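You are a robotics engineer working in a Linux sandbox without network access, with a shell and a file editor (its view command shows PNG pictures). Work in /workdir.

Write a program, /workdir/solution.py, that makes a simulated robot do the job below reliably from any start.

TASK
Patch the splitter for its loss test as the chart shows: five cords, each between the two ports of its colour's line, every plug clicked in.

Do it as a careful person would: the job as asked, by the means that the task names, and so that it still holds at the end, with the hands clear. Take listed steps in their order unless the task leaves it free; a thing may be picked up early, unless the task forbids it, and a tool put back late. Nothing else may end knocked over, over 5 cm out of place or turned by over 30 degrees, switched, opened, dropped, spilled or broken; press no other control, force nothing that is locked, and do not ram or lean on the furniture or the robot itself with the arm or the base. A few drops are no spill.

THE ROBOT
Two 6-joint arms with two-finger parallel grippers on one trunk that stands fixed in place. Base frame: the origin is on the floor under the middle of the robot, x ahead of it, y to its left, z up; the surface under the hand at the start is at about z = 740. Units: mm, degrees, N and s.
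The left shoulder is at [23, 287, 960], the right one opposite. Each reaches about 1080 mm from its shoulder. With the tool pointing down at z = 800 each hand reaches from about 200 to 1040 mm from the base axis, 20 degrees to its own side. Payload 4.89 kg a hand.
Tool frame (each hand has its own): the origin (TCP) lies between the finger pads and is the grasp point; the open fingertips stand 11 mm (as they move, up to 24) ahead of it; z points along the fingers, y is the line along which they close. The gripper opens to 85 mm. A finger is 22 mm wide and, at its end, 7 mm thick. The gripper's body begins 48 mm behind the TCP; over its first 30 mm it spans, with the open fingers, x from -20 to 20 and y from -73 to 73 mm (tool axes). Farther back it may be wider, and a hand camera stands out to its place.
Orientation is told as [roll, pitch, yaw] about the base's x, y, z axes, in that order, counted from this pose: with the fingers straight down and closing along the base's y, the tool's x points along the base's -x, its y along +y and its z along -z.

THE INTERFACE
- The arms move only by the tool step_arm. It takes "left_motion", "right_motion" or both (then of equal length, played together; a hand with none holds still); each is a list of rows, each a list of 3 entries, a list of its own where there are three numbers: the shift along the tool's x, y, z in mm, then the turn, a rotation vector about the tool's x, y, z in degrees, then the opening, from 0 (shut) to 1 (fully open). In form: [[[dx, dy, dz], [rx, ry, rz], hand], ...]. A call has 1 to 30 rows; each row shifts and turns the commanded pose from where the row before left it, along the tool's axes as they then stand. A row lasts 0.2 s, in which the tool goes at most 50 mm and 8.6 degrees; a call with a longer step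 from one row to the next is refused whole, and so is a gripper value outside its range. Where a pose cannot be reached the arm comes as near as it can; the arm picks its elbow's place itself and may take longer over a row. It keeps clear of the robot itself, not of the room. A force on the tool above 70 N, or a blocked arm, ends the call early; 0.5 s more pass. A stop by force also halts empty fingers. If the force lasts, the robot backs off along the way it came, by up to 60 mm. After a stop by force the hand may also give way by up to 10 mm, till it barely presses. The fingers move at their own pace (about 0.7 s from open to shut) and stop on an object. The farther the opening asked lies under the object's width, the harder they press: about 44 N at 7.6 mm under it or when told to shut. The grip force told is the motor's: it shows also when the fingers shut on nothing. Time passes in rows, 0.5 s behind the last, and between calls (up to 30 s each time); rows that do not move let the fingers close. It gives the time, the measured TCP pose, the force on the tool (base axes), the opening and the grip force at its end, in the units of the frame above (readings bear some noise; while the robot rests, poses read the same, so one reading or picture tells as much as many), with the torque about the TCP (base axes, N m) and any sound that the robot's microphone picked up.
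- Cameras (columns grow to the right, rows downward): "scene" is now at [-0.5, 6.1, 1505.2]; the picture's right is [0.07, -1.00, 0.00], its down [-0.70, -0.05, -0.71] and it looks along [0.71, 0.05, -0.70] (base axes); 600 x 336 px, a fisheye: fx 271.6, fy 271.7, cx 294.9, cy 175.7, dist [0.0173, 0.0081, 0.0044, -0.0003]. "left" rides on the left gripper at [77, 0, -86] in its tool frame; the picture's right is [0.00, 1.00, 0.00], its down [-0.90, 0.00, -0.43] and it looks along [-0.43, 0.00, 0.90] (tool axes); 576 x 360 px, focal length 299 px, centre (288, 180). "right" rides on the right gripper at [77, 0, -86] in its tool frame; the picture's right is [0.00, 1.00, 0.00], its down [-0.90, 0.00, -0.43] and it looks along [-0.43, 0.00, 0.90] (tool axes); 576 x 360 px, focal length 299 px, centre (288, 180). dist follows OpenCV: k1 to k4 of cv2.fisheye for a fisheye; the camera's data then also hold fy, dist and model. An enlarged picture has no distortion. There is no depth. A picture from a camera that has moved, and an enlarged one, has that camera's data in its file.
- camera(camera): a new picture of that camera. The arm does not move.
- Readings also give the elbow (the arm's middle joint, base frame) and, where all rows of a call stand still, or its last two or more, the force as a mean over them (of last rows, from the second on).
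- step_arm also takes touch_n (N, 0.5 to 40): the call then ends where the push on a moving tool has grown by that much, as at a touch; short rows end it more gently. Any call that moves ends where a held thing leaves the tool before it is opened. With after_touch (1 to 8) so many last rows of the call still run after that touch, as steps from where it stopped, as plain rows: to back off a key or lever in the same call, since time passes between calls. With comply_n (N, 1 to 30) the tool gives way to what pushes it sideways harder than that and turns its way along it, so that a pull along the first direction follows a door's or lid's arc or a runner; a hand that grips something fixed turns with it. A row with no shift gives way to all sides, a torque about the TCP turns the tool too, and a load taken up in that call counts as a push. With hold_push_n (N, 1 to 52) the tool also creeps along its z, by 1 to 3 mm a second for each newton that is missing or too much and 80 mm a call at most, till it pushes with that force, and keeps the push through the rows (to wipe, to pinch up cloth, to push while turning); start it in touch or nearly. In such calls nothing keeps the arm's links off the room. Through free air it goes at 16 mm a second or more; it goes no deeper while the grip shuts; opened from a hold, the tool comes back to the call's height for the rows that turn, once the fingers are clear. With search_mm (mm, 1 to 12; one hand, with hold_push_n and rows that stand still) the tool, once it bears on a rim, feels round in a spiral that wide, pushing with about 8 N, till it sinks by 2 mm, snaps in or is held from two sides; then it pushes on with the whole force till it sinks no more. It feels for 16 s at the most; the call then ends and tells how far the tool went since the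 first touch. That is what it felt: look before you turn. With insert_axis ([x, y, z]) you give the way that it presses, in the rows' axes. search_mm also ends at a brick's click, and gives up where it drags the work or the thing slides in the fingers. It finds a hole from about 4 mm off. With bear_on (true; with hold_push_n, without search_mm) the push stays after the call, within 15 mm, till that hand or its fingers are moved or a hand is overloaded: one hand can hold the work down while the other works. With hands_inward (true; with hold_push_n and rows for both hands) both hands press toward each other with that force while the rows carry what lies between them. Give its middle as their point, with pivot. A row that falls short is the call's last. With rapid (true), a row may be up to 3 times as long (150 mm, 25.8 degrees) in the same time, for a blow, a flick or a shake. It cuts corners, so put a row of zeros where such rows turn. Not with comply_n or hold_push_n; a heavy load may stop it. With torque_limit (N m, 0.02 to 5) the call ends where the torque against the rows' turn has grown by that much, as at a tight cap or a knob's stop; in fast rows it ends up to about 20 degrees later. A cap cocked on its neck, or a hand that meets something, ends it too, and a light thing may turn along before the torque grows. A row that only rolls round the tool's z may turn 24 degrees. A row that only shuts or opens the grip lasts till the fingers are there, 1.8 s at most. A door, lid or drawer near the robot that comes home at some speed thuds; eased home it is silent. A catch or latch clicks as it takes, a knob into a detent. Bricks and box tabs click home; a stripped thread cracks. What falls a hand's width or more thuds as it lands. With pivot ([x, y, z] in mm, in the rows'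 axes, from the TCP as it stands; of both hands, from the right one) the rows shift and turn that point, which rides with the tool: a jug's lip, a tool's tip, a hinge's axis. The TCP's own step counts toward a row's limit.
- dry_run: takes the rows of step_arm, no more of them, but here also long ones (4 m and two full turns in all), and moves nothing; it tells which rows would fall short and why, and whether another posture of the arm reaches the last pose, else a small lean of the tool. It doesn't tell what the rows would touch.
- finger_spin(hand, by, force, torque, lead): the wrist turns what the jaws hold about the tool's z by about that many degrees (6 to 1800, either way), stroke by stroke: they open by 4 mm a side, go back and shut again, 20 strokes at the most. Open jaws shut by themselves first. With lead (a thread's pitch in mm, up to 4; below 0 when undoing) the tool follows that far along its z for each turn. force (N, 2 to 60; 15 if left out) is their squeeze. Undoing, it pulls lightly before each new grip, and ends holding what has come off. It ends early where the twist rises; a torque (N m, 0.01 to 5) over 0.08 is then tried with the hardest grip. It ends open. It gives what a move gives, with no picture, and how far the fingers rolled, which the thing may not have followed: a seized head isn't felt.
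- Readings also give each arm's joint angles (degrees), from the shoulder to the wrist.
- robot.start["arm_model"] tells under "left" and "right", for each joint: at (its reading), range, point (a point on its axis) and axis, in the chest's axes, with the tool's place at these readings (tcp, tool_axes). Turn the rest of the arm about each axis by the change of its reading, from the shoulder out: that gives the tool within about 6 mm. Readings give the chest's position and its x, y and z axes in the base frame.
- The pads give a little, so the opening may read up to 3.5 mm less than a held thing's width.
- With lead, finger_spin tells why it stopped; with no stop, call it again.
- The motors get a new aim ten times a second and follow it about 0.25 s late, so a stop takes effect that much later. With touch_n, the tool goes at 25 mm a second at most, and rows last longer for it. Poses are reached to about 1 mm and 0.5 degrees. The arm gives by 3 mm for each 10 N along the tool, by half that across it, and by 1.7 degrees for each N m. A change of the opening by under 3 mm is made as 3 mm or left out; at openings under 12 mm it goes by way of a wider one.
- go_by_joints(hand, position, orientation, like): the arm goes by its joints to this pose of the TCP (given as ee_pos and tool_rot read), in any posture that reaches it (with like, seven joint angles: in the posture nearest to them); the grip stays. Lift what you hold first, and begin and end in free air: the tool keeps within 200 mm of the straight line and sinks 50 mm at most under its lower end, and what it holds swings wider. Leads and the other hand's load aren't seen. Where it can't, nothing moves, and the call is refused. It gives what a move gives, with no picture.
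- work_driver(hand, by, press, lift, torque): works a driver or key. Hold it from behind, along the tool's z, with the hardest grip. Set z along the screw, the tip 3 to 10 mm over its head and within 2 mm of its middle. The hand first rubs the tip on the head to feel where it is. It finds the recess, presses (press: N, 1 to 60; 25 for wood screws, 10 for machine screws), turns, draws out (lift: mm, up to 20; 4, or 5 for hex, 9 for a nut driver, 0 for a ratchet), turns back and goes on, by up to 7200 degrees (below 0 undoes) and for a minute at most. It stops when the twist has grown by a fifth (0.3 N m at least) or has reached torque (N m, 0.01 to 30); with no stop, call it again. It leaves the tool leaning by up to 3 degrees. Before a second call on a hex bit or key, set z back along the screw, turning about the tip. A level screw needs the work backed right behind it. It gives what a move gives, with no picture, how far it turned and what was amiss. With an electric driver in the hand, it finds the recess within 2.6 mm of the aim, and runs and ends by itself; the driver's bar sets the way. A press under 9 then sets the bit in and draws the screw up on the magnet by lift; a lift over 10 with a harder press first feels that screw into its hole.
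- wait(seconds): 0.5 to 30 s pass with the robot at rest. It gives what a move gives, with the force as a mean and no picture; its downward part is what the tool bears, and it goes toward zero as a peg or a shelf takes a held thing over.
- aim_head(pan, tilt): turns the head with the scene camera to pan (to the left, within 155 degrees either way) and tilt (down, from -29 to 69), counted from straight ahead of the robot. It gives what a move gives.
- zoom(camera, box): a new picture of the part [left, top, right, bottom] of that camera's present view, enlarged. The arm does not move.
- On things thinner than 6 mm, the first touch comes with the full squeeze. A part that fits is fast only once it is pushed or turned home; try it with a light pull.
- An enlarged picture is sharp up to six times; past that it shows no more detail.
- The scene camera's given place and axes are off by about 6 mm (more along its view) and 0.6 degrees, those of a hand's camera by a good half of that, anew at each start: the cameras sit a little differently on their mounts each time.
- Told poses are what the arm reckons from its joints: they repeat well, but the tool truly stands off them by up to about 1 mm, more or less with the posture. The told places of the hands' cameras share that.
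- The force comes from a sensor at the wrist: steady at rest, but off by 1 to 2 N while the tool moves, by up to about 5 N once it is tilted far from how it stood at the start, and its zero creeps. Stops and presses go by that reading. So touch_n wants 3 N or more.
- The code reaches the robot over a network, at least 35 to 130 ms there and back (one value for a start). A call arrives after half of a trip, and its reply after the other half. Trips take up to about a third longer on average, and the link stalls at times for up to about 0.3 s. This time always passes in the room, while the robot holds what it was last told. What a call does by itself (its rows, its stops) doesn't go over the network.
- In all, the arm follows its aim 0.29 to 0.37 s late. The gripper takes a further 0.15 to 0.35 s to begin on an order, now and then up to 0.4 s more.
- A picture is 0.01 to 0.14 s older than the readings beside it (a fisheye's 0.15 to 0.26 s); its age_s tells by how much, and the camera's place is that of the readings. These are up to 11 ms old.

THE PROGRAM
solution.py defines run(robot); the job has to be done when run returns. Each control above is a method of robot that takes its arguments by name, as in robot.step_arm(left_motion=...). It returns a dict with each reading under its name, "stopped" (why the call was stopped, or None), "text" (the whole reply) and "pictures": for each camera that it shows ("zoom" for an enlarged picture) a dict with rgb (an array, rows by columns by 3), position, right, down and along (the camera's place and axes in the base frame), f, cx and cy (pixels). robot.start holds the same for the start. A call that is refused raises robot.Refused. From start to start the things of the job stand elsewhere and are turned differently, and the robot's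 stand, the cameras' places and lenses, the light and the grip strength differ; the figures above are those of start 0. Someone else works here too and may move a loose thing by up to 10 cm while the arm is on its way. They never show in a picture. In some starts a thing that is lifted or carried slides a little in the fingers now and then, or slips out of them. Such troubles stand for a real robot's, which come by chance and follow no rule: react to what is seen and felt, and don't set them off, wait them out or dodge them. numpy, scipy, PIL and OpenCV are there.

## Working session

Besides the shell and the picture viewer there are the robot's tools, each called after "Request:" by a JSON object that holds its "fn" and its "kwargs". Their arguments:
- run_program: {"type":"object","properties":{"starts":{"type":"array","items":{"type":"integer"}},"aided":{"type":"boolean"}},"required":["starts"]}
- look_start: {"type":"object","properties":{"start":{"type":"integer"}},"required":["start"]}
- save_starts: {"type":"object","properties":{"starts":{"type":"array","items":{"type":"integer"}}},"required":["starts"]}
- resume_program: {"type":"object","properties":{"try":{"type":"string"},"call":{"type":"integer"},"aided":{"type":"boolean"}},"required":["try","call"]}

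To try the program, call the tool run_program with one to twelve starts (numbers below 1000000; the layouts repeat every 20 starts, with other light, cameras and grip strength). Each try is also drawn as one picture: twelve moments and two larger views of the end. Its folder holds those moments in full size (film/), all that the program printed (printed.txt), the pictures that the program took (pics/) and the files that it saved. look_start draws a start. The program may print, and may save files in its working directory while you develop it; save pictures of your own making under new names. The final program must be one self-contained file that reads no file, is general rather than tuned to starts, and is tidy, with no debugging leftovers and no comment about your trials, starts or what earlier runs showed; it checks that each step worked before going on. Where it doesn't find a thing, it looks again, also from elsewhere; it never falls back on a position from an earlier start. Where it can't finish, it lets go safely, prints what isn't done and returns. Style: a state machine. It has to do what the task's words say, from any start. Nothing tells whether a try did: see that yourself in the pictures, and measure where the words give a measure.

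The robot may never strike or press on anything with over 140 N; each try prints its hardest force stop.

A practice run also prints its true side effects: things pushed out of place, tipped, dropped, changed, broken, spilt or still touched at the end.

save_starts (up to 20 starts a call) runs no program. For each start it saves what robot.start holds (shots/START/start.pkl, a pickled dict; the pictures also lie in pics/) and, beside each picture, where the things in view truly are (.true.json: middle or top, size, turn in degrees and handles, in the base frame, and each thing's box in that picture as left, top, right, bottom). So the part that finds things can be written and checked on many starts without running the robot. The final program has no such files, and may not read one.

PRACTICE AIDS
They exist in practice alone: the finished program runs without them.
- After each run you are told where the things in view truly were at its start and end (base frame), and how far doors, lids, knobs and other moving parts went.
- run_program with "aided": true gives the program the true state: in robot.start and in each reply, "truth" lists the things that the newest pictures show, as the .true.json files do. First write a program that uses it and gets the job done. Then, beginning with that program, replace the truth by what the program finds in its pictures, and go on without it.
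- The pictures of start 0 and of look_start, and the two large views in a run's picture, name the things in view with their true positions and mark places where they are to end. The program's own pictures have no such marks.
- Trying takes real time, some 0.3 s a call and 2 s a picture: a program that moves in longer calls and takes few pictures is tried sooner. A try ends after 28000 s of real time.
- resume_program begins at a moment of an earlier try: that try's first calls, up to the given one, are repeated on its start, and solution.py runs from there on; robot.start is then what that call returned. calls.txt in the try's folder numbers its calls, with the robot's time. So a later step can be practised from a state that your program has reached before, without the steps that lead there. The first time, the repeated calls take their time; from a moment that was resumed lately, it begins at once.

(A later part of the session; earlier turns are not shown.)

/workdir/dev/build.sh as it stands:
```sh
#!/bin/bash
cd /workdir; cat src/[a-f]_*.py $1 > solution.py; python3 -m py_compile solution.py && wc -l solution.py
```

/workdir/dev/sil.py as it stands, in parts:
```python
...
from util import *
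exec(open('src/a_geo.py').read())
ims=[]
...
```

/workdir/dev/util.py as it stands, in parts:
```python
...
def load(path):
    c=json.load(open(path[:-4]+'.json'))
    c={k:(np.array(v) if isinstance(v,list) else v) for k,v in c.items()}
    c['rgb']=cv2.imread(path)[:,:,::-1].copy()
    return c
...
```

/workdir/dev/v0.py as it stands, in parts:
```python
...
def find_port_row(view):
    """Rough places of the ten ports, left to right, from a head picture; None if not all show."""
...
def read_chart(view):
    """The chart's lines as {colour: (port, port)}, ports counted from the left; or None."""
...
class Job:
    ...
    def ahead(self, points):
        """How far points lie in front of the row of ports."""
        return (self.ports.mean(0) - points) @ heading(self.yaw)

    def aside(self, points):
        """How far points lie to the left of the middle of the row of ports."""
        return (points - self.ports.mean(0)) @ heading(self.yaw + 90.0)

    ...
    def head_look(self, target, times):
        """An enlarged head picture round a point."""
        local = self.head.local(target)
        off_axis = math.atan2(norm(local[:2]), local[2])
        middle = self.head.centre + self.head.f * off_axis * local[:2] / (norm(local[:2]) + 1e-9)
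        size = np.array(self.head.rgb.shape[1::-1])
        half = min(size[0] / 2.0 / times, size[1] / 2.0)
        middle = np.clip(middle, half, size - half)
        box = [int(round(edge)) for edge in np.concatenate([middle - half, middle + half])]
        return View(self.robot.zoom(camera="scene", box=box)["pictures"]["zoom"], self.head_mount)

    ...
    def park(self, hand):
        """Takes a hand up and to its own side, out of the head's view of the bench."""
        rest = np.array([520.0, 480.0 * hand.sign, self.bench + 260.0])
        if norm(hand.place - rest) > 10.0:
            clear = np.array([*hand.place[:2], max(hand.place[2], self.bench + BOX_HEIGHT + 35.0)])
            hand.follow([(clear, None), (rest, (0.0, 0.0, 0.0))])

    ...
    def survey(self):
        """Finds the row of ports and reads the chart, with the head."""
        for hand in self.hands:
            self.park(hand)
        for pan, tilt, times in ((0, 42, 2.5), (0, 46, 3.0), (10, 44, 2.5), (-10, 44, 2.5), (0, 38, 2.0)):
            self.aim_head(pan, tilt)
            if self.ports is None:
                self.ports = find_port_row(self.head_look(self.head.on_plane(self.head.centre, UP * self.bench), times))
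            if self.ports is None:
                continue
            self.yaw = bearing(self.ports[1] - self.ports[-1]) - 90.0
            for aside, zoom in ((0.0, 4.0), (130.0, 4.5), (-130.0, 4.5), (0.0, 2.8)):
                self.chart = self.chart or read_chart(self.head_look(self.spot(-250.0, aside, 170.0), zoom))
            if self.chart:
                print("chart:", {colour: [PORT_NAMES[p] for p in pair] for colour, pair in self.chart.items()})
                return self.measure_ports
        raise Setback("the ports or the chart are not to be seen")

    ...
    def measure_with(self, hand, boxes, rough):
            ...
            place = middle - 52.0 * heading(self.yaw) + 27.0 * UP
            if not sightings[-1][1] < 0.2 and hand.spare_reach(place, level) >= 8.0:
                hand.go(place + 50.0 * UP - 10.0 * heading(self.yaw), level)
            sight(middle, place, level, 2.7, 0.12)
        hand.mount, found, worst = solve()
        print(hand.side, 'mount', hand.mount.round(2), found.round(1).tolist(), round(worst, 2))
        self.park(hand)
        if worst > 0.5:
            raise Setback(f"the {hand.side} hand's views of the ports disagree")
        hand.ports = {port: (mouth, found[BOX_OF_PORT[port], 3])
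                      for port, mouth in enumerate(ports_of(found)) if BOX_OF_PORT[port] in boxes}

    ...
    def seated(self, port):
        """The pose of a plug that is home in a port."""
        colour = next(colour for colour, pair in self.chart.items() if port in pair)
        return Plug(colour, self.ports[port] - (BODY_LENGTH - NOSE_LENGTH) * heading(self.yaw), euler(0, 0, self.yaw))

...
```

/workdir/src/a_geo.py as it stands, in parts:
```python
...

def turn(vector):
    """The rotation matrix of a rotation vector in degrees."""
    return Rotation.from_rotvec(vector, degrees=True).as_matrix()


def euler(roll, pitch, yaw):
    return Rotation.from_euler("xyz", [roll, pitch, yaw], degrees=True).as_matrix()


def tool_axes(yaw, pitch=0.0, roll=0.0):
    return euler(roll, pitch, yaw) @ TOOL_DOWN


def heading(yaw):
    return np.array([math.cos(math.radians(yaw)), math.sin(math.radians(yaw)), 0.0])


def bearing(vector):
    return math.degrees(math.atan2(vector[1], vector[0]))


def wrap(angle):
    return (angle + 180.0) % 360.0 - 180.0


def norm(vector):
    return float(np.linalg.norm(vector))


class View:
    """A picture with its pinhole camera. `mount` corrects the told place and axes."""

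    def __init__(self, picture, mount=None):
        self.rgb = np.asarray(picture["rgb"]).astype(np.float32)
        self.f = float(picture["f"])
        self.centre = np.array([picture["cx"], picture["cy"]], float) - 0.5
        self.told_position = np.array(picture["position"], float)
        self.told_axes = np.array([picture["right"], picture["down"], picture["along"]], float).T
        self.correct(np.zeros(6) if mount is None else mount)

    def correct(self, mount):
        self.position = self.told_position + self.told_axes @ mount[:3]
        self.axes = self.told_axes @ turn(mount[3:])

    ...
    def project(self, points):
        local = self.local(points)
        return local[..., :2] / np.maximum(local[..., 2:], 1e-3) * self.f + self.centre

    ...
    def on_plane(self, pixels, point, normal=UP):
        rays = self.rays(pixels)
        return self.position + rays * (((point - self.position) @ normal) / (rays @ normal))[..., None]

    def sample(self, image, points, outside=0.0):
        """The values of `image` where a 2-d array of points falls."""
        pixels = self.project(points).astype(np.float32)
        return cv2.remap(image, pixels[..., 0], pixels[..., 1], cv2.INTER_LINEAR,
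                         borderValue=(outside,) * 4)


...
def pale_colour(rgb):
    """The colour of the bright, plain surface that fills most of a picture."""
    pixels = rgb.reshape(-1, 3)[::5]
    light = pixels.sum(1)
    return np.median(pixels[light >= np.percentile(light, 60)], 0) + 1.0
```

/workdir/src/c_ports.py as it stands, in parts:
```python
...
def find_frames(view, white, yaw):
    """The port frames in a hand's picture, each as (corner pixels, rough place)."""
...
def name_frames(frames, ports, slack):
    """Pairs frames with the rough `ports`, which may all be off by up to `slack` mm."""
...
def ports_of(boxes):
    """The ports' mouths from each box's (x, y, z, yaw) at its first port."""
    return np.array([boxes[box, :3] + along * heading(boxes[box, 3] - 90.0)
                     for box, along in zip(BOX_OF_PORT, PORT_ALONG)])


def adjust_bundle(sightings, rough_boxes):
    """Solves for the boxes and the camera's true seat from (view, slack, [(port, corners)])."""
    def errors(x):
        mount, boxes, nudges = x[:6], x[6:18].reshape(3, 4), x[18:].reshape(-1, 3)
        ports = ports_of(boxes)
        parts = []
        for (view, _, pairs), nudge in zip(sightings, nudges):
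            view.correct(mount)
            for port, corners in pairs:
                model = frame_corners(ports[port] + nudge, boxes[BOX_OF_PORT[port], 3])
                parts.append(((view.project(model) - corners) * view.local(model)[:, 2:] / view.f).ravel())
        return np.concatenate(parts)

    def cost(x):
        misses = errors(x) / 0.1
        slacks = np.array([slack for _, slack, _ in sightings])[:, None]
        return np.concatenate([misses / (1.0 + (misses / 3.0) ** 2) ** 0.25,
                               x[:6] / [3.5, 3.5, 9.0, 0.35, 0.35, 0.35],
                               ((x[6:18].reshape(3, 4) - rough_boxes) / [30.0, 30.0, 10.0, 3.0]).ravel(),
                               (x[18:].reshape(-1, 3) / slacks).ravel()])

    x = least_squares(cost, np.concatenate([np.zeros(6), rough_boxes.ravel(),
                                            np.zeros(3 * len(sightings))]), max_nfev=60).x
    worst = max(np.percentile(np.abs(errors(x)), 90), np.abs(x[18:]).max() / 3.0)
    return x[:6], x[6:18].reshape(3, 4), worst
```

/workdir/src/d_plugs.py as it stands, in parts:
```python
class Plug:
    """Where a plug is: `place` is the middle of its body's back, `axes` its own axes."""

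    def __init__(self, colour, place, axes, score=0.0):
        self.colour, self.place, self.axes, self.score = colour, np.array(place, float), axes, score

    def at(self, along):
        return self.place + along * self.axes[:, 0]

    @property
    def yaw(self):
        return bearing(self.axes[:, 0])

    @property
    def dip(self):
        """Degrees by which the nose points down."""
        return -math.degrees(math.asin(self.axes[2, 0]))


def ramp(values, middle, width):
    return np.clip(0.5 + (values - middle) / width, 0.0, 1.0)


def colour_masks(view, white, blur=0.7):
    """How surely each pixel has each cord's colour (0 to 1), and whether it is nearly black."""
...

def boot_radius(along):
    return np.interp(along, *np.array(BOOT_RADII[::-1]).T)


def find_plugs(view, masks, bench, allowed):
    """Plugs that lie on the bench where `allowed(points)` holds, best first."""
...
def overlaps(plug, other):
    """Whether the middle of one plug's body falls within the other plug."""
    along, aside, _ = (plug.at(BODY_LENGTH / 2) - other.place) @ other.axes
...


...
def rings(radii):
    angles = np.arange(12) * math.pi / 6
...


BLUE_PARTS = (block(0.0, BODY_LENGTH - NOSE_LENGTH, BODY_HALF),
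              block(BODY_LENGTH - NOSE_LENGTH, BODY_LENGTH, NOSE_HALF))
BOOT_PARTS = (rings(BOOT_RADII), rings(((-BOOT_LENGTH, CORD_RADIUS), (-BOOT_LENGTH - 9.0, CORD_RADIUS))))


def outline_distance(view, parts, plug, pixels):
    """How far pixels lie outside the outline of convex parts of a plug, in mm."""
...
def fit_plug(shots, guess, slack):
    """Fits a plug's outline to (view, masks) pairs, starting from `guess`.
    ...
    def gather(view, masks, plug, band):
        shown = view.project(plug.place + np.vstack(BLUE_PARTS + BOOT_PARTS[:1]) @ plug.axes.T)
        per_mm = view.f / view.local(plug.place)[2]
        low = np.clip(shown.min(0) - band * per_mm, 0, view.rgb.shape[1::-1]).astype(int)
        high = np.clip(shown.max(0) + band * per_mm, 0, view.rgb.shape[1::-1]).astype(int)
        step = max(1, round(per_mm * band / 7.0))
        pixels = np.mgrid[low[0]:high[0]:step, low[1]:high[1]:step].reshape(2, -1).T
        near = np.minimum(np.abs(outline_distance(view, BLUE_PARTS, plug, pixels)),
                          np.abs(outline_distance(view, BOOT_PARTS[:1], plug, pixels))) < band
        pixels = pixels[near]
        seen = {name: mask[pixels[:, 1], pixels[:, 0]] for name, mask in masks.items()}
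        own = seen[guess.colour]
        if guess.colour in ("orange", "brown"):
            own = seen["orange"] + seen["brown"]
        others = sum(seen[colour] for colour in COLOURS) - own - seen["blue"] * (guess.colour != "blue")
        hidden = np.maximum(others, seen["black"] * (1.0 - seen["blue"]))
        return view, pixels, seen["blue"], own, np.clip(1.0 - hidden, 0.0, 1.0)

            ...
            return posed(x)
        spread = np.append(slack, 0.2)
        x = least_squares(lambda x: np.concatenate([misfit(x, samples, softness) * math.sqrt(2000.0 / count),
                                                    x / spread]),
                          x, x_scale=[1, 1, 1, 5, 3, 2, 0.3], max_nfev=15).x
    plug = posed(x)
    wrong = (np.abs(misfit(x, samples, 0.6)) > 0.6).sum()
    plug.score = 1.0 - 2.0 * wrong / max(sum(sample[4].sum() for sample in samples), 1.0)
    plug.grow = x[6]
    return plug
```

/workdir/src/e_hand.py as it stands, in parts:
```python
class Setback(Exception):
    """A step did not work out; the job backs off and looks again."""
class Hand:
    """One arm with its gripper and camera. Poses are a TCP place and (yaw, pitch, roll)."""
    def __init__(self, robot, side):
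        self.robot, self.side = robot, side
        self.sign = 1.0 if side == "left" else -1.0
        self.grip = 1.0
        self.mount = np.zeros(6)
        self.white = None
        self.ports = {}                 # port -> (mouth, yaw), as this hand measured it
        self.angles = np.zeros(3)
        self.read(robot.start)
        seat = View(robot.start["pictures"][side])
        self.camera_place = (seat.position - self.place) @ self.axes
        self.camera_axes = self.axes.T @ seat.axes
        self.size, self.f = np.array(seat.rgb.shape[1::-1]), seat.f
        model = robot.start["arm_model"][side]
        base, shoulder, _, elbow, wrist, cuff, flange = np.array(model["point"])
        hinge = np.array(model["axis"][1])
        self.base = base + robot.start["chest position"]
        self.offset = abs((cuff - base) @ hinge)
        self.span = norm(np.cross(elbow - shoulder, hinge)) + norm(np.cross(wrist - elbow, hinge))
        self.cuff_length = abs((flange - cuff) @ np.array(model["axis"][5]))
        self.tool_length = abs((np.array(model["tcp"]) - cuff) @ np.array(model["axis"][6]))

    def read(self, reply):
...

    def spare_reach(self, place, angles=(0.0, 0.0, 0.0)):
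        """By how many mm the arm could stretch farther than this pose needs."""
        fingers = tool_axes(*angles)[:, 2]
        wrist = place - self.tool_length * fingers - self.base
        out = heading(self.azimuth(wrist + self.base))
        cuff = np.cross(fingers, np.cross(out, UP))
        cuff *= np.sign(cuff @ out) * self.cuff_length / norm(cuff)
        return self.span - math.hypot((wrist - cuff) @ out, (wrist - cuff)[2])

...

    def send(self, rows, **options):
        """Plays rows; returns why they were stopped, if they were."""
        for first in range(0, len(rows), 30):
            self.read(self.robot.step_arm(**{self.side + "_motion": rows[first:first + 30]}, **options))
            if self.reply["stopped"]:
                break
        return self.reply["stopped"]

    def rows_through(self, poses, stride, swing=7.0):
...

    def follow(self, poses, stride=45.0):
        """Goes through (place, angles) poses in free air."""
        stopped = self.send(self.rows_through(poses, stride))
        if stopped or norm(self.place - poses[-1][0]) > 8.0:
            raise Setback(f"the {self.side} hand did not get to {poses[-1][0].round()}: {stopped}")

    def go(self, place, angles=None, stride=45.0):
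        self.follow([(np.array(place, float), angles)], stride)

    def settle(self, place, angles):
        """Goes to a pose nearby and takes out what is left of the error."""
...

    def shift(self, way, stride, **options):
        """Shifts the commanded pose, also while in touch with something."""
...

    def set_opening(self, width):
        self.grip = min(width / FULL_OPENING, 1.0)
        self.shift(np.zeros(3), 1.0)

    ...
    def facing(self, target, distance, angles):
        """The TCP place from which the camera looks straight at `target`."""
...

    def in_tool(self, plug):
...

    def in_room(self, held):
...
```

```bash
cd /workdir && python3 - <<'EOF'
import re
a=open('src/a_geo.py').read()
head='''"""Patches the splitter for its loss test: five cords, each between the two ports of its chart line.

The head reads the chart and finds ports and plugs; the hands' cameras measure them closely. One
plug after the other is taken by its body, carried to its port and pushed till it clicks. A plug
that cannot be taken or pushed in as it lies is first laid down on a free spot.
"""
import functools
import math

import cv2
import numpy as np
from scipy import ndimage
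from scipy.optimize import least_squares
from scipy.spatial.transform import Rotation

UP = np.array([0.0, 0.0, 1.0])
FLAT = np.array([1.0, 1.0, 0.0])
TOOL_DOWN = np.diag([-1.0, 1.0, -1.0])
COLOURS = ("yellow", "blue", "orange", "green", "brown")
PORT_NAMES = ("LASER", "IN", "1", "2", "3", "4", "A", "B", "C", "D")
BOX_OF_PORT = (0, 1, 1, 1, 1, 1, 2, 2, 2, 2)

# The equipment, in mm.
BENCH_Z = 740.0                 # first guess; the fingertips feel for the real one
PORT_HEIGHT = 47.8              # a port's axis over the bench
PORT_PITCH = 32.0
PORT_JUT = 8.0                  # from a box's face to its ports' mouths
PORT_ALONG = (0.0, 0.0, 48.0, 80.0, 112.0, 144.0, 0.0, 32.0, 64.0, 96.0)    # from its box's first port
FRAME_HALF = (5.18, 4.43)       # the grey frame round a port's mouth
BOX_HEIGHT = 108.0
CORD_RADIUS = 1.5
CORD_LENGTH = 360.0             # between the boots
# A plug's own axes: x along it, from the back of its blue body to the nose; z up as it lies.
BODY_LENGTH = 24.0
NOSE_LENGTH = 8.0
BODY_HALF = (4.7, 3.85)
NOSE_HALF = (4.2, 3.85)
TOP_FACE = (23.2, 4.17)         # length and half width of the body's flat top
BOOT_LENGTH = 24.0
BOOT_RADII = ((0.0, 3.55), (-9.0, 3.55), (-BOOT_LENGTH, 2.1))
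HOME_DEPTH = 8.7                # of a clicked plug's nose behind the frame

# The gripper and the way it takes a plug, in mm.
FULL_OPENING = 85.0
STRADDLE = 15.0                 # the opening with which the fingers come down round a plug
TIP_AHEAD = 24.5                # nearly shut fingertips, ahead of the TCP
FINGER_HALF = 11.0
# Its outline at that opening: height over the fingertips, half length, half width.
GRIPPER_OUTLINE = np.array([[0.0, 11.0, 14.5], [7.0, 11.0, 14.5], [7.5, 11.0, 21.5], [35.0, 13.5, 21.5],
                            [45.0, 15.0, 38.0], [60.0, 17.0, 48.0], [90.0, 19.5, 66.0]])
GRIP_ALONG = 0.5                # the TCP's place along a plug; it leaves the nose free
CARRY_HEIGHT = 86.0             # of the TCP over the bench: the fingertips clear plugged cords
STAND_OFF = 70.0                # from a port, where the held plug is checked
AIM_OFFSETS = ((0.0, 0.0), (0.0, 2.3), (0.0, -2.3), (2.0, 0.0), (-2.0, 0.0), (0.0, 4.6), (0.0, -4.6))

# Forces, in N.
TOUCH = 4.5
TUG = 6.0                       # the most that a carried cord may pull
PROBE_PUSH = 18.0               # enough to tell a port's rim from its mouth
HARDEST_PUSH = 52.0
ARM_STIFFNESS = 3.5             # per mm
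PATIENCE = 12                   # rounds in a row that may pass without a plug going in


'''
a=head+a[a.index('def turn('):]
a=a.replace('''class View:''','''def ramp(values, middle, width):
    return np.clip(0.5 + (values - middle) / width, 0.0, 1.0)


class View:''')
open('src/a_geo.py','w').write(a)

c=open('src/c_ports.py').read()
c=c.replace('''def adjust_bundle(sightings, rough_boxes):
    """Solves for the boxes and the camera's true seat from (view, slack, [(port, corners)])."""
''','''def adjust_bundle(sightings, rough_boxes, height_slack):
    """Solves for the camera's true seat and the boxes from (view, slack, [(port, corners)]).

    Also returns how far, in mm, the sightings disagree.
    """
''').replace("[30.0, 30.0, 10.0, 3.0]","[30.0, 30.0, height_slack, 3.0]")
open('src/c_ports.py','w').write(c)

d=open('src/d_plugs.py').read()
d=d.replace('''def ramp(values, middle, width):
    return np.clip(0.5 + (values - middle) / width, 0.0, 1.0)


''','')
d=d.replace('''    plug.grow = x[6]
''','')
d=d.replace('''    def at(self, along):
        return self.place + along * self.axes[:, 0]
''','''    def at(self, along, aside=0.0, above=0.0):
        """The point, or the points, with these coordinates in the plug's own axes."""
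        return self.place + np.stack(np.broadcast_arrays(along, aside, above), -1) @ self.axes.T
''')
d+='''

def top_edges(view, plug):
    """Edges across the top of a plug, as (places along it, rise of blue there, change of colour)."""
    along = np.arange(-14.0, 42.0, 0.04)
    strip = view.sample(view.rgb, plug.at(along[:, None], np.linspace(-2.8, 2.8, 41), BODY_HALF[1]))
    slope = 15.0 * ndimage.gaussian_filter1d(np.sqrt(strip.mean(1)), 6.0, axis=0, order=1)
    change = np.linalg.norm(slope, axis=1)
    edges = (change == ndimage.maximum_filter1d(change, 49)) & (change > 0.2)
    return along[edges], slope[edges, 2], change[edges]


def find_top_face(view, guess):
    """Pixels on the rear, nose, right and left edge of a held plug's top face; or None."""
    along, rise, change = top_edges(view, guess)
    faces = [(min(rise[rear], change[nose]) + 0.2 * rise[rear] - change[rear + 1:nose].max(initial=0.0),
              along[rear], along[nose])
             for rear in np.flatnonzero((along < 12.0) & (rise > 0.0))
             for nose in np.flatnonzero(np.abs(along - along[rear] - 22.0) < 9.0)]
    if not faces or max(faces)[0] < 0.1:
        return None
    _, rear, nose = max(faces)
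    waist, aside = rear + np.linspace(0.25, 0.65, 41) * (nose - rear), np.arange(-7.0, 7.0, 0.02)
    section = view.sample(view.rgb[..., 2], guess.at(waist[:, None], aside, BODY_HALF[1])).mean(0)
    slope = ndimage.gaussian_filter1d(section, 8.0, order=1)
    right, left = aside[np.argmax(slope * (aside < -2.0))], aside[np.argmin(slope * (aside > 2.0))]
    middle = (right + left) / 2.0
    return view.project(guess.at([rear, nose, waist.mean(), waist.mean()], [middle, middle, right, left],
                                 BODY_HALF[1]))


def fit_held(view, guess, face, slack, noise, bias=0.0):
    """Shifts and tilts `guess` till its top face shows at the pixels `face`.

    The face's place, length, width and middle are compared, less `bias`. Returns the plug and
    what is left over of these four measures.
    """
    def posed(x):
        return Plug(guess.colour, guess.at(*x[:3]), guess.axes @ turn([0.0, x[3], 0.0]))

    def measures(pixels):
        return np.array([pixels[0, 1], pixels[1, 1] - pixels[0, 1], pixels[2, 0] - pixels[3, 0],
                         pixels[2:, 0].mean()]) * view.local(guess.place)[2] / view.f

    def misfit(x):
        edges = posed(x).at(TOP_FACE[0] * np.array([0.0, 1.0, 0.45, 0.45]),
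                            TOP_FACE[1] * np.array([0.0, 0.0, -1.0, 1.0]), BODY_HALF[1])
        return measures(face) - measures(view.project(edges))

    x = least_squares(lambda x: np.concatenate([(misfit(x) - bias) / noise, x / slack]), np.zeros(4)).x
    return posed(x), misfit(x)


def cords_across(shots, plug, along):
    """For places along a plug's line: whether other cords lie or hang over or close beside it."""
    places, aside, height = np.meshgrid(along, np.arange(-9.0, 9.1), np.arange(-2.0, 48.0, 3.0), indexing="ij")
    points = (plug.at(places, aside) + height[..., None] * UP).reshape(len(along), -1, 3)
    seen = []
    for view, masks in shots:
        pixels = view.project(points).reshape(-1, 2)
        body = outline_distance(view, BLUE_PARTS, plug, pixels).reshape(points.shape[:2]) < 1.5
        boot = outline_distance(view, (TAIL_ROOM,), plug, pixels).reshape(points.shape[:2]) < 0.0
        hidden = view.sample(masks["black"], points, 1.0) * ~(body | boot)
        kin = {plug.colour} | ({"orange", "brown"} if plug.colour in ("orange", "brown", "yellow") else set())
        seen.append([np.maximum(view.sample(masks[colour], points), hidden)
                     * ~((body | boot) & (colour in kin or colour == "blue")) for colour in COLOURS])
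    return (np.min(seen, 0).max(0) > 0.6).sum(1) >= 3


def cord_course(first, second):
    """The likely course of the cord between two plugs, plugs included, seen from above."""
    tails = np.array([first.at(-BOOT_LENGTH), second.at(-BOOT_LENGTH)])
    t = np.linspace(0.0, 1.0, 60)[:, None]
    for bow in np.arange(10.0, CORD_LENGTH, 10.0):
        course = ((1 - t) ** 3 * tails[0] + 3 * (1 - t) ** 2 * t * first.at(-BOOT_LENGTH - bow)
                  + 3 * (1 - t) * t ** 2 * second.at(-BOOT_LENGTH - bow) + t ** 3 * tails[1])
        if np.linalg.norm(np.diff(course, axis=0), axis=1).sum() >= CORD_LENGTH:
            break
    along = np.arange(-BOOT_LENGTH, BODY_LENGTH + 1.0, 6.0)
    return np.vstack([course, first.at(along), second.at(along)]) * FLAT


def towed(plug, leader):
    """Where a loose plug ends up once the plug at the cord's other end has gone to `leader`."""
    way = (plug.at(-BOOT_LENGTH) - leader.at(-BOOT_LENGTH)) * FLAT
    excess = norm(way) - 0.88 * CORD_LENGTH
    if excess <= 0.0:
        return plug
    return Plug(plug.colour, plug.place - way / norm(way) * excess, plug.axes)


def plug_corners(plug):
    """Points along the upper edges of a plug."""
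    along = np.arange(-BOOT_LENGTH, BODY_LENGTH + 1.0, 4.0)[:, None]
    radius = np.where(along < 0.0, boot_radius(along), BODY_HALF[0])
    return plug.at(along, radius * [-1.0, 0.0, 1.0], np.minimum(radius, BODY_HALF[1])).reshape(-1, 3)


def fouls(tips, yaw, points, margin):
    """Whether a gripper that comes down to `tips`, pointing down, meets any of the points."""
    along, aside, height = ((np.reshape(points, (-1, 3)) - tips) @ euler(0.0, 0.0, yaw)).T
    heights, lengths, widths = GRIPPER_OUTLINE.T
    return bool(np.any((height > 0.0) & (np.abs(along) < np.interp(height, heights, lengths) + margin)
                       & (np.abs(aside) < np.interp(height, heights, widths) + margin)))
'''
d=d.replace('''(-BOOT_LENGTH - 9.0, CORD_RADIUS))))
''','''(-BOOT_LENGTH - 9.0, CORD_RADIUS))))
TAIL_ROOM = rings(((0.0, 5.5), (-BOOT_LENGTH, 4.5), (-BOOT_LENGTH - 26.0, 9.0)))    # holds its boot and cord
''')
open('src/d_plugs.py','w').write(d)

e=open('src/e_hand.py').read()
e=e.replace('''        self.ports = {}                 # port -> (mouth, yaw), as this hand measured it
        self.angles = np.zeros(3)
        self.read(robot.start)
''','''        self.sightings = []
        self.ports = {}                 # port -> (mouth, yaw), as this hand measured it
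        self.bench = None               # the bench's height, as this hand felt it
        self.angles = np.zeros(3)
        self.read(robot.start)
        self.posture = list(robot.start[side + "_joint angles"])
''')
e=e.replace('''    def spare_reach(''','''    @property
    def holding(self):
        return self.grip == 0.0 and self.opening > 2.0

    @property
    def tips(self):
        """The height of the fingertips' lowest corner."""
        return self.place[2] + TIP_AHEAD * self.axes[2, 2] - FINGER_HALF * abs(self.axes[2, 0])

    def spare_reach(''')
e=e.replace('''    def send(''','''    def nearest_yaw(self, place, yaw):
        """The yaw closest to `yaw` that the wrist can take at this place."""
        azimuth = self.azimuth(place)
        return azimuth + float(np.clip(wrap(yaw - azimuth), -165.0, 165.0))

    def send(''')
e=e.replace('''    def follow(self, poses, stride=45.0):
        """Goes through (place, angles) poses in free air."""
        stopped = self.send(self.rows_through(poses, stride))
''','''    def follow(self, poses, stride=45.0, **options):
        """Goes through (place, angles) poses; nothing is meant to be in the way."""
        stopped = self.send(self.rows_through(poses, stride), **options)
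''')
e=e.replace('''    def go(self, place, angles=None, stride=45.0):
        self.follow([(np.array(place, float), angles)], stride)
''','''    def go(self, place, angles=None, stride=45.0, **options):
        self.follow([(place, angles)], stride, **options)

    def go_by_joints(self, place):
        """Goes to `place`, pointing down, in a posture like the one at the start."""
        self.read(self.robot.go_by_joints(hand=self.side, position=place.tolist(), orientation=[0.0, 0.0, 0.0],
                                          like=self.posture))
        self.angles[0] = wrap(self.angles[0])
''')
e=e.replace('''    def set_opening(''','''    def feel_down(self, bench):
        """Lowers the fingertips till they touch something, and returns its height."""
        self.shift((bench - 4.0 - self.tips) * UP, 2.0, touch_n=TOUCH)
        return self.tips

    def set_opening(''')
open('src/e_hand.py','w').write(e)
EOF
cat > src/f_job.py <<'EOF'


class Job:
    """The state machine. Each state is a method that returns the next state, or None at the end."""

    def __init__(self, robot):
        self.robot = robot
        self.hands = [Hand(robot, "left"), Hand(robot, "right")]
        self.head = View(robot.start["pictures"]["scene"])
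        self.head_mount = np.zeros(6)
        self.bench = BENCH_Z
        self.depth = None               # from the ports to the bench's front edge
        self.ports = None
        self.yaw = 0.0                  # the way into the ports
        self.chart = None               # colour -> its two ports
        self.done = set()               # ports with a clicked plug
        self.pressed_again = set()
        self.shots = []                 # the head's last (view, masks) of the bench
        self.loose = []
        self.tried = []                 # where plugs were gone for since the last one went in
        self.phantoms = []              # what the head took for plugs, wrongly
        self.idle_rounds = self.rounds = 0
        self.hand = self.plug = self.port = None
        self.entry = self.grip_at = 0.0     # where along the plug the fingers come down, and shut
        self.held = self.held_bias = None   # the plug's pose in the tool's frame

    def run(self):
        state = self.survey
        while state is not None:
            try:
                state = state()
            except (Setback, self.robot.Refused) as trouble:
                print("Setback:", trouble)
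                state = None if state == self.finish else self.recover
        self.report()

    def report(self):
        if self.chart is None:
            print("Not done: the ports or the chart were not found, so no cord is patched.")
        elif len(self.done) < len(PORT_NAMES):
            print("Not done:", ", ".join(f"{self.colour_of(port)} plug into {name}"
                                         for port, name in enumerate(PORT_NAMES) if port not in self.done))
        else:
            print("Done: all five cords are patched.")

    # ---- the bench

    def ahead(self, points):
        """How far points lie in front of the row of ports."""
        return (self.ports.mean(0) - points) @ heading(self.yaw)

    def aside(self, points):
        """How far points lie to the left of the middle of the row of ports."""
        return (points - self.ports.mean(0)) @ heading(self.yaw + 90.0)

    def spot(self, ahead, aside, height=0.0):
        middle = self.above(self.ports.mean(0), height)
        return (middle - np.multiply.outer(ahead, heading(self.yaw))
                + np.multiply.outer(aside, heading(self.yaw + 90.0)))

    def above(self, point, height):
        return point * FLAT + (self.bench + height) * UP

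    def colour_of(self, port):
        return next(colour for colour, pair in self.chart.items() if port in pair)

    def partner(self, port):
        return sum(self.chart[self.colour_of(port)]) - port

    def seated(self, port, hand=None):
        """The pose of a plug that is home in a port."""
        mouth, yaw = hand.ports[port] if hand else (self.ports[port], self.yaw)
        return Plug(self.colour_of(port), mouth - (BODY_LENGTH - HOME_DEPTH) * heading(yaw), euler(0.0, 0.0, yaw))

    def fixtures(self):
        """Points on the boxes, the ports and the plugs in them, which the gripper must keep off."""
        aside = np.arange(self.aside(self.ports[-1]) - 36.0, self.aside(self.ports[0]) + 56.0, 4.0)
        mouths = [self.ports + side * heading(self.yaw + 90.0) + 7.0 * UP for side in (-7.0, 0.0, 7.0)]
        return np.vstack([self.spot(-PORT_JUT, aside, 90.0), *mouths,
                          *(plug_corners(self.seated(port)) for port in self.done)])

    def serves(self, hand, port):
        return port in hand.ports and hand.spare_reach(self.above(self.seated(port).place, CARRY_HEIGHT)) > 8.0

    def reaches(self, hand, point):
        return hand.spare_reach(self.above(point, CARRY_HEIGHT)) > 12.0

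    def free_spot(self, hands, near, yaw, tether=None):
        """A bare place for a plug, close to `near`, that all these hands reach."""
        spots = self.spot(*np.mgrid[76:self.depth - 60:12, -420:421:12]).reshape(-1, 3)
        spots = spots[[all(self.reaches(hand, spot + 15.0 * heading(self.yaw)) for hand in hands) for spot in spots]]
        if not len(spots):
            raise Setback("there is no spot within reach")
        room = np.mgrid[-24:37:4, -24:25:3, 2:43:20].reshape(3, -1).T @ euler(0.0, 0.0, yaw).T
        clutter = np.nanmean([view.sample(sum(masks[colour] for colour in COLOURS), spots[:, None] + room, np.nan)
                              for view, masks in self.shots] + [np.full((len(spots), len(room)), 1e-3)], 0)
        cost = 12000.0 * clutter.mean(1) + np.linalg.norm((spots - near) * FLAT, axis=1)
        if tether is not None:
            cost += 8.0 * np.maximum(np.linalg.norm((spots - tether) * FLAT, axis=1) - 0.75 * CORD_LENGTH, 0.0)
        return spots[cost.argmin()]

    # ---- pictures

    def bench_colour(self, view, fallback=None):
        colours = view.sample(view.rgb, self.spot(*np.mgrid[5:280:4, -400:400:4]), -1e4).reshape(-1, 3)
        colours = colours[colours.min(1) >= 0.0]
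        if len(colours) < 40:
            return pale_colour(view.rgb) if fallback is None else fallback
        light = colours.sum(1)
        return np.median(colours[light >= np.percentile(light, 55)], 0)

    def aim_head(self, pan, tilt):
        self.robot.aim_head(pan=pan, tilt=tilt)
        self.head = View(self.robot.camera(camera="scene")["pictures"]["scene"])

    def head_look(self, target, times):
        """An enlarged head picture round a point."""
        local = self.head.local(target)
        off_axis = math.atan2(norm(local[:2]), local[2])
        middle = self.head.centre + self.head.f * off_axis * local[:2] / (norm(local[:2]) + 1e-9)
        size = np.array(self.head.rgb.shape[1::-1])
        half = min(size[0] / 2.0 / times, size[1] / 2.0)
        middle = np.clip(middle, half, size - half)
        box = [int(round(edge)) for edge in np.concatenate([middle - half, middle + half])]
        view = View(self.robot.zoom(camera="scene", box=box)["pictures"]["zoom"])
        view.correct((self.head_mount.reshape(2, 3) @ self.head.axes.T @ view.told_axes).ravel())
        return view

    def scan_bench(self):
        """Parks the hands and takes the head's pictures of the bench."""
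        for hand in self.hands:
            self.park(hand)
        self.shots = []
        for aside in (210.0, -150.0):
            view = self.head_look(self.spot(130.0, aside), 4.2)
            white = self.bench_colour(view)
            if self.depth is None:
                light = view.sample(view.rgb[..., 1], self.spot(*np.mgrid[200:420, 0:150:3]), 0.0)
                self.depth = 200.0 + np.argmax(np.median(light, 1) < 0.65 * white[1])
            self.shots.append((view, colour_masks(view, white, 0.5)))

    def hand_shot(self, hand, target, times):
        view = hand.look(target, times)
        return view, colour_masks(view, self.bench_colour(view, hand.white))

    def find_loose(self, view, masks):
        def allowed(points):
            raised = view.on_plane(view.project(points), self.ports.mean(0))
            clear = (self.ahead(points) > 0.0) & (self.ahead(points) < self.depth - 3.0)
            for port, mouth in enumerate(self.ports):
                out = (mouth - raised) @ heading(self.yaw)
                beside = np.abs((mouth - raised) @ heading(self.yaw + 90.0))
                clear &= (out > 12.0) | (beside > 16.0)
                if port in self.done:
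                    clear &= (out > 40.0) | (beside > 7.0)
            return clear

        return find_plugs(view, masks, self.bench, allowed)

    def wanted(self, colour):
        return sum(port not in self.done for port in self.chart[colour])

    def keep_best(self, plugs):
        """Keeps, of what was taken for plugs, as many of each colour as there must be."""
        self.loose = []
        for plug in sorted(plugs, key=lambda plug: -plug.score):
            if (sum(other.colour == plug.colour for other in self.loose) < self.wanted(plug.colour)
                    and not any(overlaps(plug, other) for other in self.loose)):
                self.loose.append(plug)

    def park(self, hand):
        """Takes a hand up and to its own side, out of the head's view of the bench."""
        rest = np.array([520.0, 480.0 * hand.sign, self.bench + 260.0])
        if norm(hand.place - rest) > 10.0:
            clear = np.array([*hand.place[:2], max(hand.place[2], self.bench + BOX_HEIGHT + 40.0)])
            try:
                hand.follow([(clear, None), (rest, (0.0, 0.0, 0.0))])
            except Setback:
                hand.go_by_joints(rest)

    # ---- states: getting to know the bench

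    def survey(self):
        """Finds the row of ports and reads the chart, with the head."""
        for hand in self.hands:
            self.park(hand)
        self.ports, self.head_mount = None, np.zeros(6)
        for pan, tilt, times in ((0, 42, 2.5), (0, 46, 3.0), (10, 44, 2.5), (-10, 44, 2.5), (0, 38, 2.0)):
            self.aim_head(pan, tilt)
            if self.ports is None:
                middle = self.head.on_plane(self.head.centre, UP * self.bench)
                self.ports = find_port_row(self.head_look(middle, times))
            if self.ports is None:
                continue
            self.yaw = bearing(self.ports[1] - self.ports[-1]) - 90.0
            for aside, zoom in ((0.0, 4.0), (130.0, 4.5), (-130.0, 4.5), (0.0, 2.8)):
                self.chart = self.chart or read_chart(self.head_look(self.spot(-250.0, aside, 170.0), zoom))
            if self.chart:
                print("Chart:", ", ".join(f"{colour} {PORT_NAMES[first]} to {PORT_NAMES[second]}"
                                          for colour, (first, second) in self.chart.items()))
                return self.measure_ports
        raise Setback("the ports or the chart are not to be seen")

    def measure_ports(self):
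        """Each hand measures the ports on its side; they then tell how the head's camera sits."""
        rough = self.ports
        for hand, boxes in zip(self.hands, ((0, 1), (2, 1))):
            if not hand.ports:
                self.sight_ports(hand, boxes)
                self.park(hand)
                self.solve_ports(hand, rough, 10.0)
        self.merge_ports()
        head = View({"rgb": self.head.rgb, "f": 1000.0, "cx": 0.0, "cy": 0.0, "position": self.head.position,
                     **dict(zip(("right", "down", "along"), self.head.axes.T))})
        seen = head.project(rough + 10.0 * UP)

        def cost(mount):
            head.correct(mount)
            shown = head.project(self.ports + 7.5 * UP + 4.0 * heading(self.yaw))
            return np.concatenate([(shown - seen).ravel(), mount / [6.0, 6.0, 12.0, 0.6, 0.6, 0.6]])

        self.head_mount = least_squares(cost, np.zeros(6)).x
        return self.feel_bench

    def sight_ports(self, hand, boxes):
        """Takes pictures of two boxes' ports: from afar, from both sides, and as a plug meets them."""
        ports, slack = self.ports.copy(), 30.0
        hand.sightings, hand.grip = [], 1.0

        def sight(target, place, angles, times, posture_slack, needed=1):
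            if hand.spare_reach(place, angles) < 8.0:
                return False
            hand.go(place, angles)
            view = hand.look(target, times)
            hand.white = self.bench_colour(view) if hand.white is None else hand.white
            pairs = name_frames(find_frames(view, hand.white, self.yaw), ports, slack)
            pairs = [(port, corners) for port, corners in pairs if BOX_OF_PORT[port] in boxes]
            if len(pairs) >= needed:
                hand.sightings.append((view, posture_slack, pairs))
            return len(pairs) >= needed

        for box in boxes:
            members = [port for port, its_box in enumerate(BOX_OF_PORT) if its_box == box]
            middle = (ports[members[0]] + ports[members[-1]]) / 2.0
            for distance, pitch, times in ((225.0, -28.0, 1.8), (200.0, -40.0, 1.4), (240.0, -15.0, 1.8)):
                angles = (self.yaw, pitch, 0.0)
                if sight(middle, hand.facing(middle, distance, angles), angles, times, 0.5,
                         len(members) if box == boxes[0] else 3):
                    break
            else:
                raise Setback(f"the {hand.side} hand does not see the ports of a box")
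            ports += (ports_of(self.bundle(hand, ports, 10.0)[1]) - ports)[members].mean(0)
            slack = 14.0
        for swing in (30.0, -30.0):
            middle, angles = ports[3 - int(hand.sign)], (self.yaw + swing, -25.0, 0.0)
            sight(middle, hand.facing(middle, 205.0, angles), angles, 2.2, 0.5)
        ports = ports_of(self.bundle(hand, ports, 10.0)[1])
        level, low = (self.yaw, 0.0, 0.0), False
        groups = [group for group in ((0,), (1, 2), (3, 4, 5), (6, 7), (8, 9)) if BOX_OF_PORT[group[0]] in boxes]
        for group in groups[::-int(hand.sign)]:
            middle = ports[list(group)].mean(0)
            place = middle - 52.0 * heading(self.yaw) + 27.0 * UP
            if not low and hand.spare_reach(place, level) >= 8.0:
                hand.go(place + 50.0 * UP - 10.0 * heading(self.yaw), level)
                low = True
            sight(middle, place, level, 2.7, 0.12)

    def bundle(self, hand, rough, height_slack):
        firsts = [BOX_OF_PORT.index(box) for box in range(3)]
        return adjust_bundle(hand.sightings, np.c_[rough[firsts], np.full(3, self.yaw)], height_slack)

    def solve_ports(self, hand, rough, height_slack):
        mount, boxes, disagreement = self.bundle(hand, rough, height_slack)
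        if disagreement > 0.8:
            raise Setback(f"the {hand.side} hand's views of the ports disagree")
        seen = {BOX_OF_PORT[port] for _, _, pairs in hand.sightings for port, _ in pairs}
        hand.mount = mount
        hand.ports = {port: (mouth, boxes[BOX_OF_PORT[port], 3])
                      for port, mouth in enumerate(ports_of(boxes)) if BOX_OF_PORT[port] in seen}

    def merge_ports(self):
        self.ports = np.array([np.mean([hand.ports[port][0] for hand in self.hands if port in hand.ports], 0)
                               for port in range(len(PORT_NAMES))])
        self.yaw = bearing(self.ports[1] - self.ports[-1]) - 90.0
        self.bench = self.ports[:, 2].mean() - PORT_HEIGHT

    def feel_bench(self):
        """Each hand feels for the bench's height, which settles that of the ports."""
        self.scan_bench()
        for hand in self.hands:
            spot = self.free_spot([hand], self.spot(60.0, 120.0 * hand.sign), self.yaw)
            hand.grip = STRADDLE / FULL_OPENING
            level = (self.yaw, 0.0, 0.0)
            hand.follow([(self.above(spot, 150.0), level), (self.above(spot, TIP_AHEAD + 14.0), level)], 30.0)
            felt = hand.feel_down(self.bench - 3.0)
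            self.park(hand)
            if abs(felt - self.bench) > 3.0:
                raise Setback(f"the {hand.side} hand did not meet the bench where it should be")
            self.solve_ports(hand, self.ports * FLAT + (felt + PORT_HEIGHT) * UP, 0.3)
            hand.bench = felt
        self.merge_ports()
        return self.look

    # ---- states: one plug after the other

    def look(self):
        """Finds the loose plugs with the head."""
        if len(self.done) == len(PORT_NAMES):
            return self.verify
        self.idle_rounds, self.rounds = self.idle_rounds + 1, self.rounds + 1
        if self.idle_rounds > PATIENCE or self.rounds > 6 * PATIENCE:
            return self.finish
        self.scan_bench()
        self.keep_best(plug for shot in self.shots for plug in self.find_loose(*shot)
                       if not any(plug.colour == other.colour and overlaps(plug, other) for other in self.phantoms))
        sure = sum(plug.score > 0.7 for plug in self.loose)
        return self.choose if sure + len(self.done) == len(PORT_NAMES) else self.search

    def search(self):
        """Looks from above, with the hands' cameras, for plugs that the head does not make out."""
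        found = list(self.loose)
        for hand in self.hands:
            for aside in (300.0, 100.0):
                target = self.spot(130.0, aside * hand.sign)
                place = self.spot(110.0 + 40.0 * (self.idle_rounds % 2), aside * hand.sign, 230.0)
                if hand.spare_reach(place) > 8.0:
                    hand.go(place, (self.yaw, 0.0, 0.0))
                    found += self.find_loose(*self.hand_shot(hand, target, 1.3))
            self.park(hand)
        self.keep_best(found)
        return self.choose

    def assign_ports(self):
        """{port: plug} for the loose plugs, such that no cord has to cross itself."""
        ends = {}
        for colour, pair in self.chart.items():
            plugs = [plug for plug in self.loose if plug.colour == colour]
            free = [port for port in pair if port not in self.done]
            if len(plugs) == 2:
                left = plugs[0].axes[:, 1] + plugs[1].axes[:, 1] + 0.5 * heading(self.yaw + 90.0)
                plugs.sort(key=lambda plug: -plug.place @ left)
            elif plugs:
                free.sort(key=lambda port: norm(self.ports[port] - plugs[0].place))
            ends.update(zip(free, plugs))
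        return ends

    def choose(self):
        """Picks the next plug so that cords and plugged plugs get least in the way of the rest."""
        ends = self.assign_ports()
        if not ends:
            raise Setback("no loose plug is to be seen")

        def pose(port, taken):
            if port in taken or port not in ends:
                return self.seated(port)
            mate = self.partner(port)
            return towed(ends[port], self.seated(mate)) if mate in taken else ends[port]

        @functools.cache
        def hindrance(port, colour, taken):
            plug, pair = pose(port, taken), self.chart[colour]
            if port in pair:
                mate = self.partner(port)
                if mate in taken or mate not in ends:
                    return 0.0
                drag = norm(pose(mate, {port}).place - ends[mate].place)
                crossing = self.aside(self.ports[port]) - self.aside(ends[mate].place)
                return drag / 200.0 + 2.0 * ramp(crossing * np.sign(port - mate), -25.0, 40.0)
            gap = np.linalg.norm(cord_course(*(pose(end, taken) for end in pair)) - plug.place * FLAT, axis=1).min()
            plugged = [plug_corners(self.seated(end)) for end in pair if end in taken or end in self.done]
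            return (math.exp(-(gap / 18.0) ** 2) + 0.3 * math.exp(-(gap / 45.0) ** 2)
                    + 3.0 * fouls(self.above(plug.place, 1.0), plug.yaw, plugged, 5.0))

        def step_cost(port, taken):
            own = self.chart[self.colour_of(port)]
            return (sum(hindrance(port, colour, taken.intersection(own + pair)) for colour, pair in self.chart.items())
                    + rest_cost(taken | {port}))

        @functools.cache
        def rest_cost(taken):
            return min((step_cost(port, taken) for port in ends if port not in taken), default=0.0)

        options = []
        for port, plug in ends.items():
            cost = step_cost(port, frozenset()) + 0.7 * self.tries_at(plug) + 3.0 * (plug.score < 0.7)
            options += [(cost + 0.2 * (not self.serves(hand, port)) - 1e-4 * hand.spare_reach(plug.place), port, hand)
                        for hand in self.hands if self.reaches(hand, plug.place)]
        if not options:
            raise Setback("no loose plug is within reach")
        _, self.port, self.hand = min(options, key=lambda option: option[0])
        self.plug = ends[self.port]
        return self.inspect

    def tries_at(self, plug):
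        return sum(norm(plug.place - place) < 20.0 for place in self.tried)

    def inspect(self):
        """Looks at the chosen plug from two places, and works out where the fingers can take it."""
        hand, rough = self.hand, self.plug
        tries = self.tries_at(rough)
        self.tried.append(rough.place)
        hand.grip = STRADDLE / FULL_OPENING
        place = max((self.above(rough.at(0.0, side), 170.0) for side in (80.0, -80.0)), key=hand.spare_reach)
        hand.go(place, (hand.nearest_yaw(place, rough.yaw), 0.0, 0.0))
        aslant = self.hand_shot(hand, rough.at(5.0), 2.4)
        seen = self.find_loose(*aslant)
        near = [plug for plug in seen if plug.colour == rough.colour and norm(plug.place - rough.place) < 30.0]
        if not near:
            self.phantoms.append(rough)
            raise Setback(f"the {rough.colour} plug is not where it was seen")
        guess = min(near, key=lambda plug: norm(plug.place - rough.place) - 30.0 * plug.score)
        place = self.above(guess.at(GRIP_ALONG), 130.0)
        hand.go(place, (hand.nearest_yaw(place, guess.yaw), 0.0, 0.0))
        in_line = self.hand_shot(hand, guess.at(5.0), 2.3)
        plug = self.plug = fit_plug([aslant, in_line], guess, (5.0, 5.0, 5.0, 10.0, 15.0, 10.0))
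        if plug.score < 0.5:
            raise Setback(f"the two views of the {plug.colour} plug disagree")
        if plug.place[2] < hand.bench + BODY_HALF[1] + 2.0 and abs(plug.dip) < 3.0:
            plug.place = in_line[0].on_plane(in_line[0].project(plug.place), (hand.bench + BODY_HALF[1]) * UP)
            plug.axes = euler(0.0, 0.0, plug.yaw)
        ways = self.ways_to_take(plug, [aslant, in_line], [other for other in seen if other is not guess])
        if not ways:
            raise Setback(f"the fingers have no room round the {plug.colour} plug")
        self.entry, self.grip_at = ways[tries % len(ways)]
        return self.grasp

    def ways_to_take(self, plug, shots, others):
        """Pairs of places along the plug, best first: where to come down, and where to shut.

        From ahead of the nose the fingers push a crossing cord off the body. By its boot a plug
        can only be moved to a better place.
        """
        along = np.arange(-50.0, 60.0)
        crossed = cords_across(shots, plug, along)
        fixtures = self.fixtures()
        neighbours = [plug_corners(other) for other in others if other.score > 0.6]

        def has_room(at):
            tips = self.above(plug.at(at), 1.0)
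            return (self.reaches(self.hand, tips) and not fouls(tips, plug.yaw, fixtures, 2.5)
                    and not fouls(tips, plug.yaw, neighbours, 0.0))

        def is_bare(at):
            return not crossed[np.abs(along - at) <= FINGER_HALF + 1.5].any()

        forward, backward = GRIP_ALONG + np.arange(0.0, 46.0, 3.0), np.arange(-15.0, -37.0, -3.0)
        swept = forward[np.cumprod([has_room(at) for at in forward]).astype(bool)]
        boot = [at for at in backward if has_room(at)]
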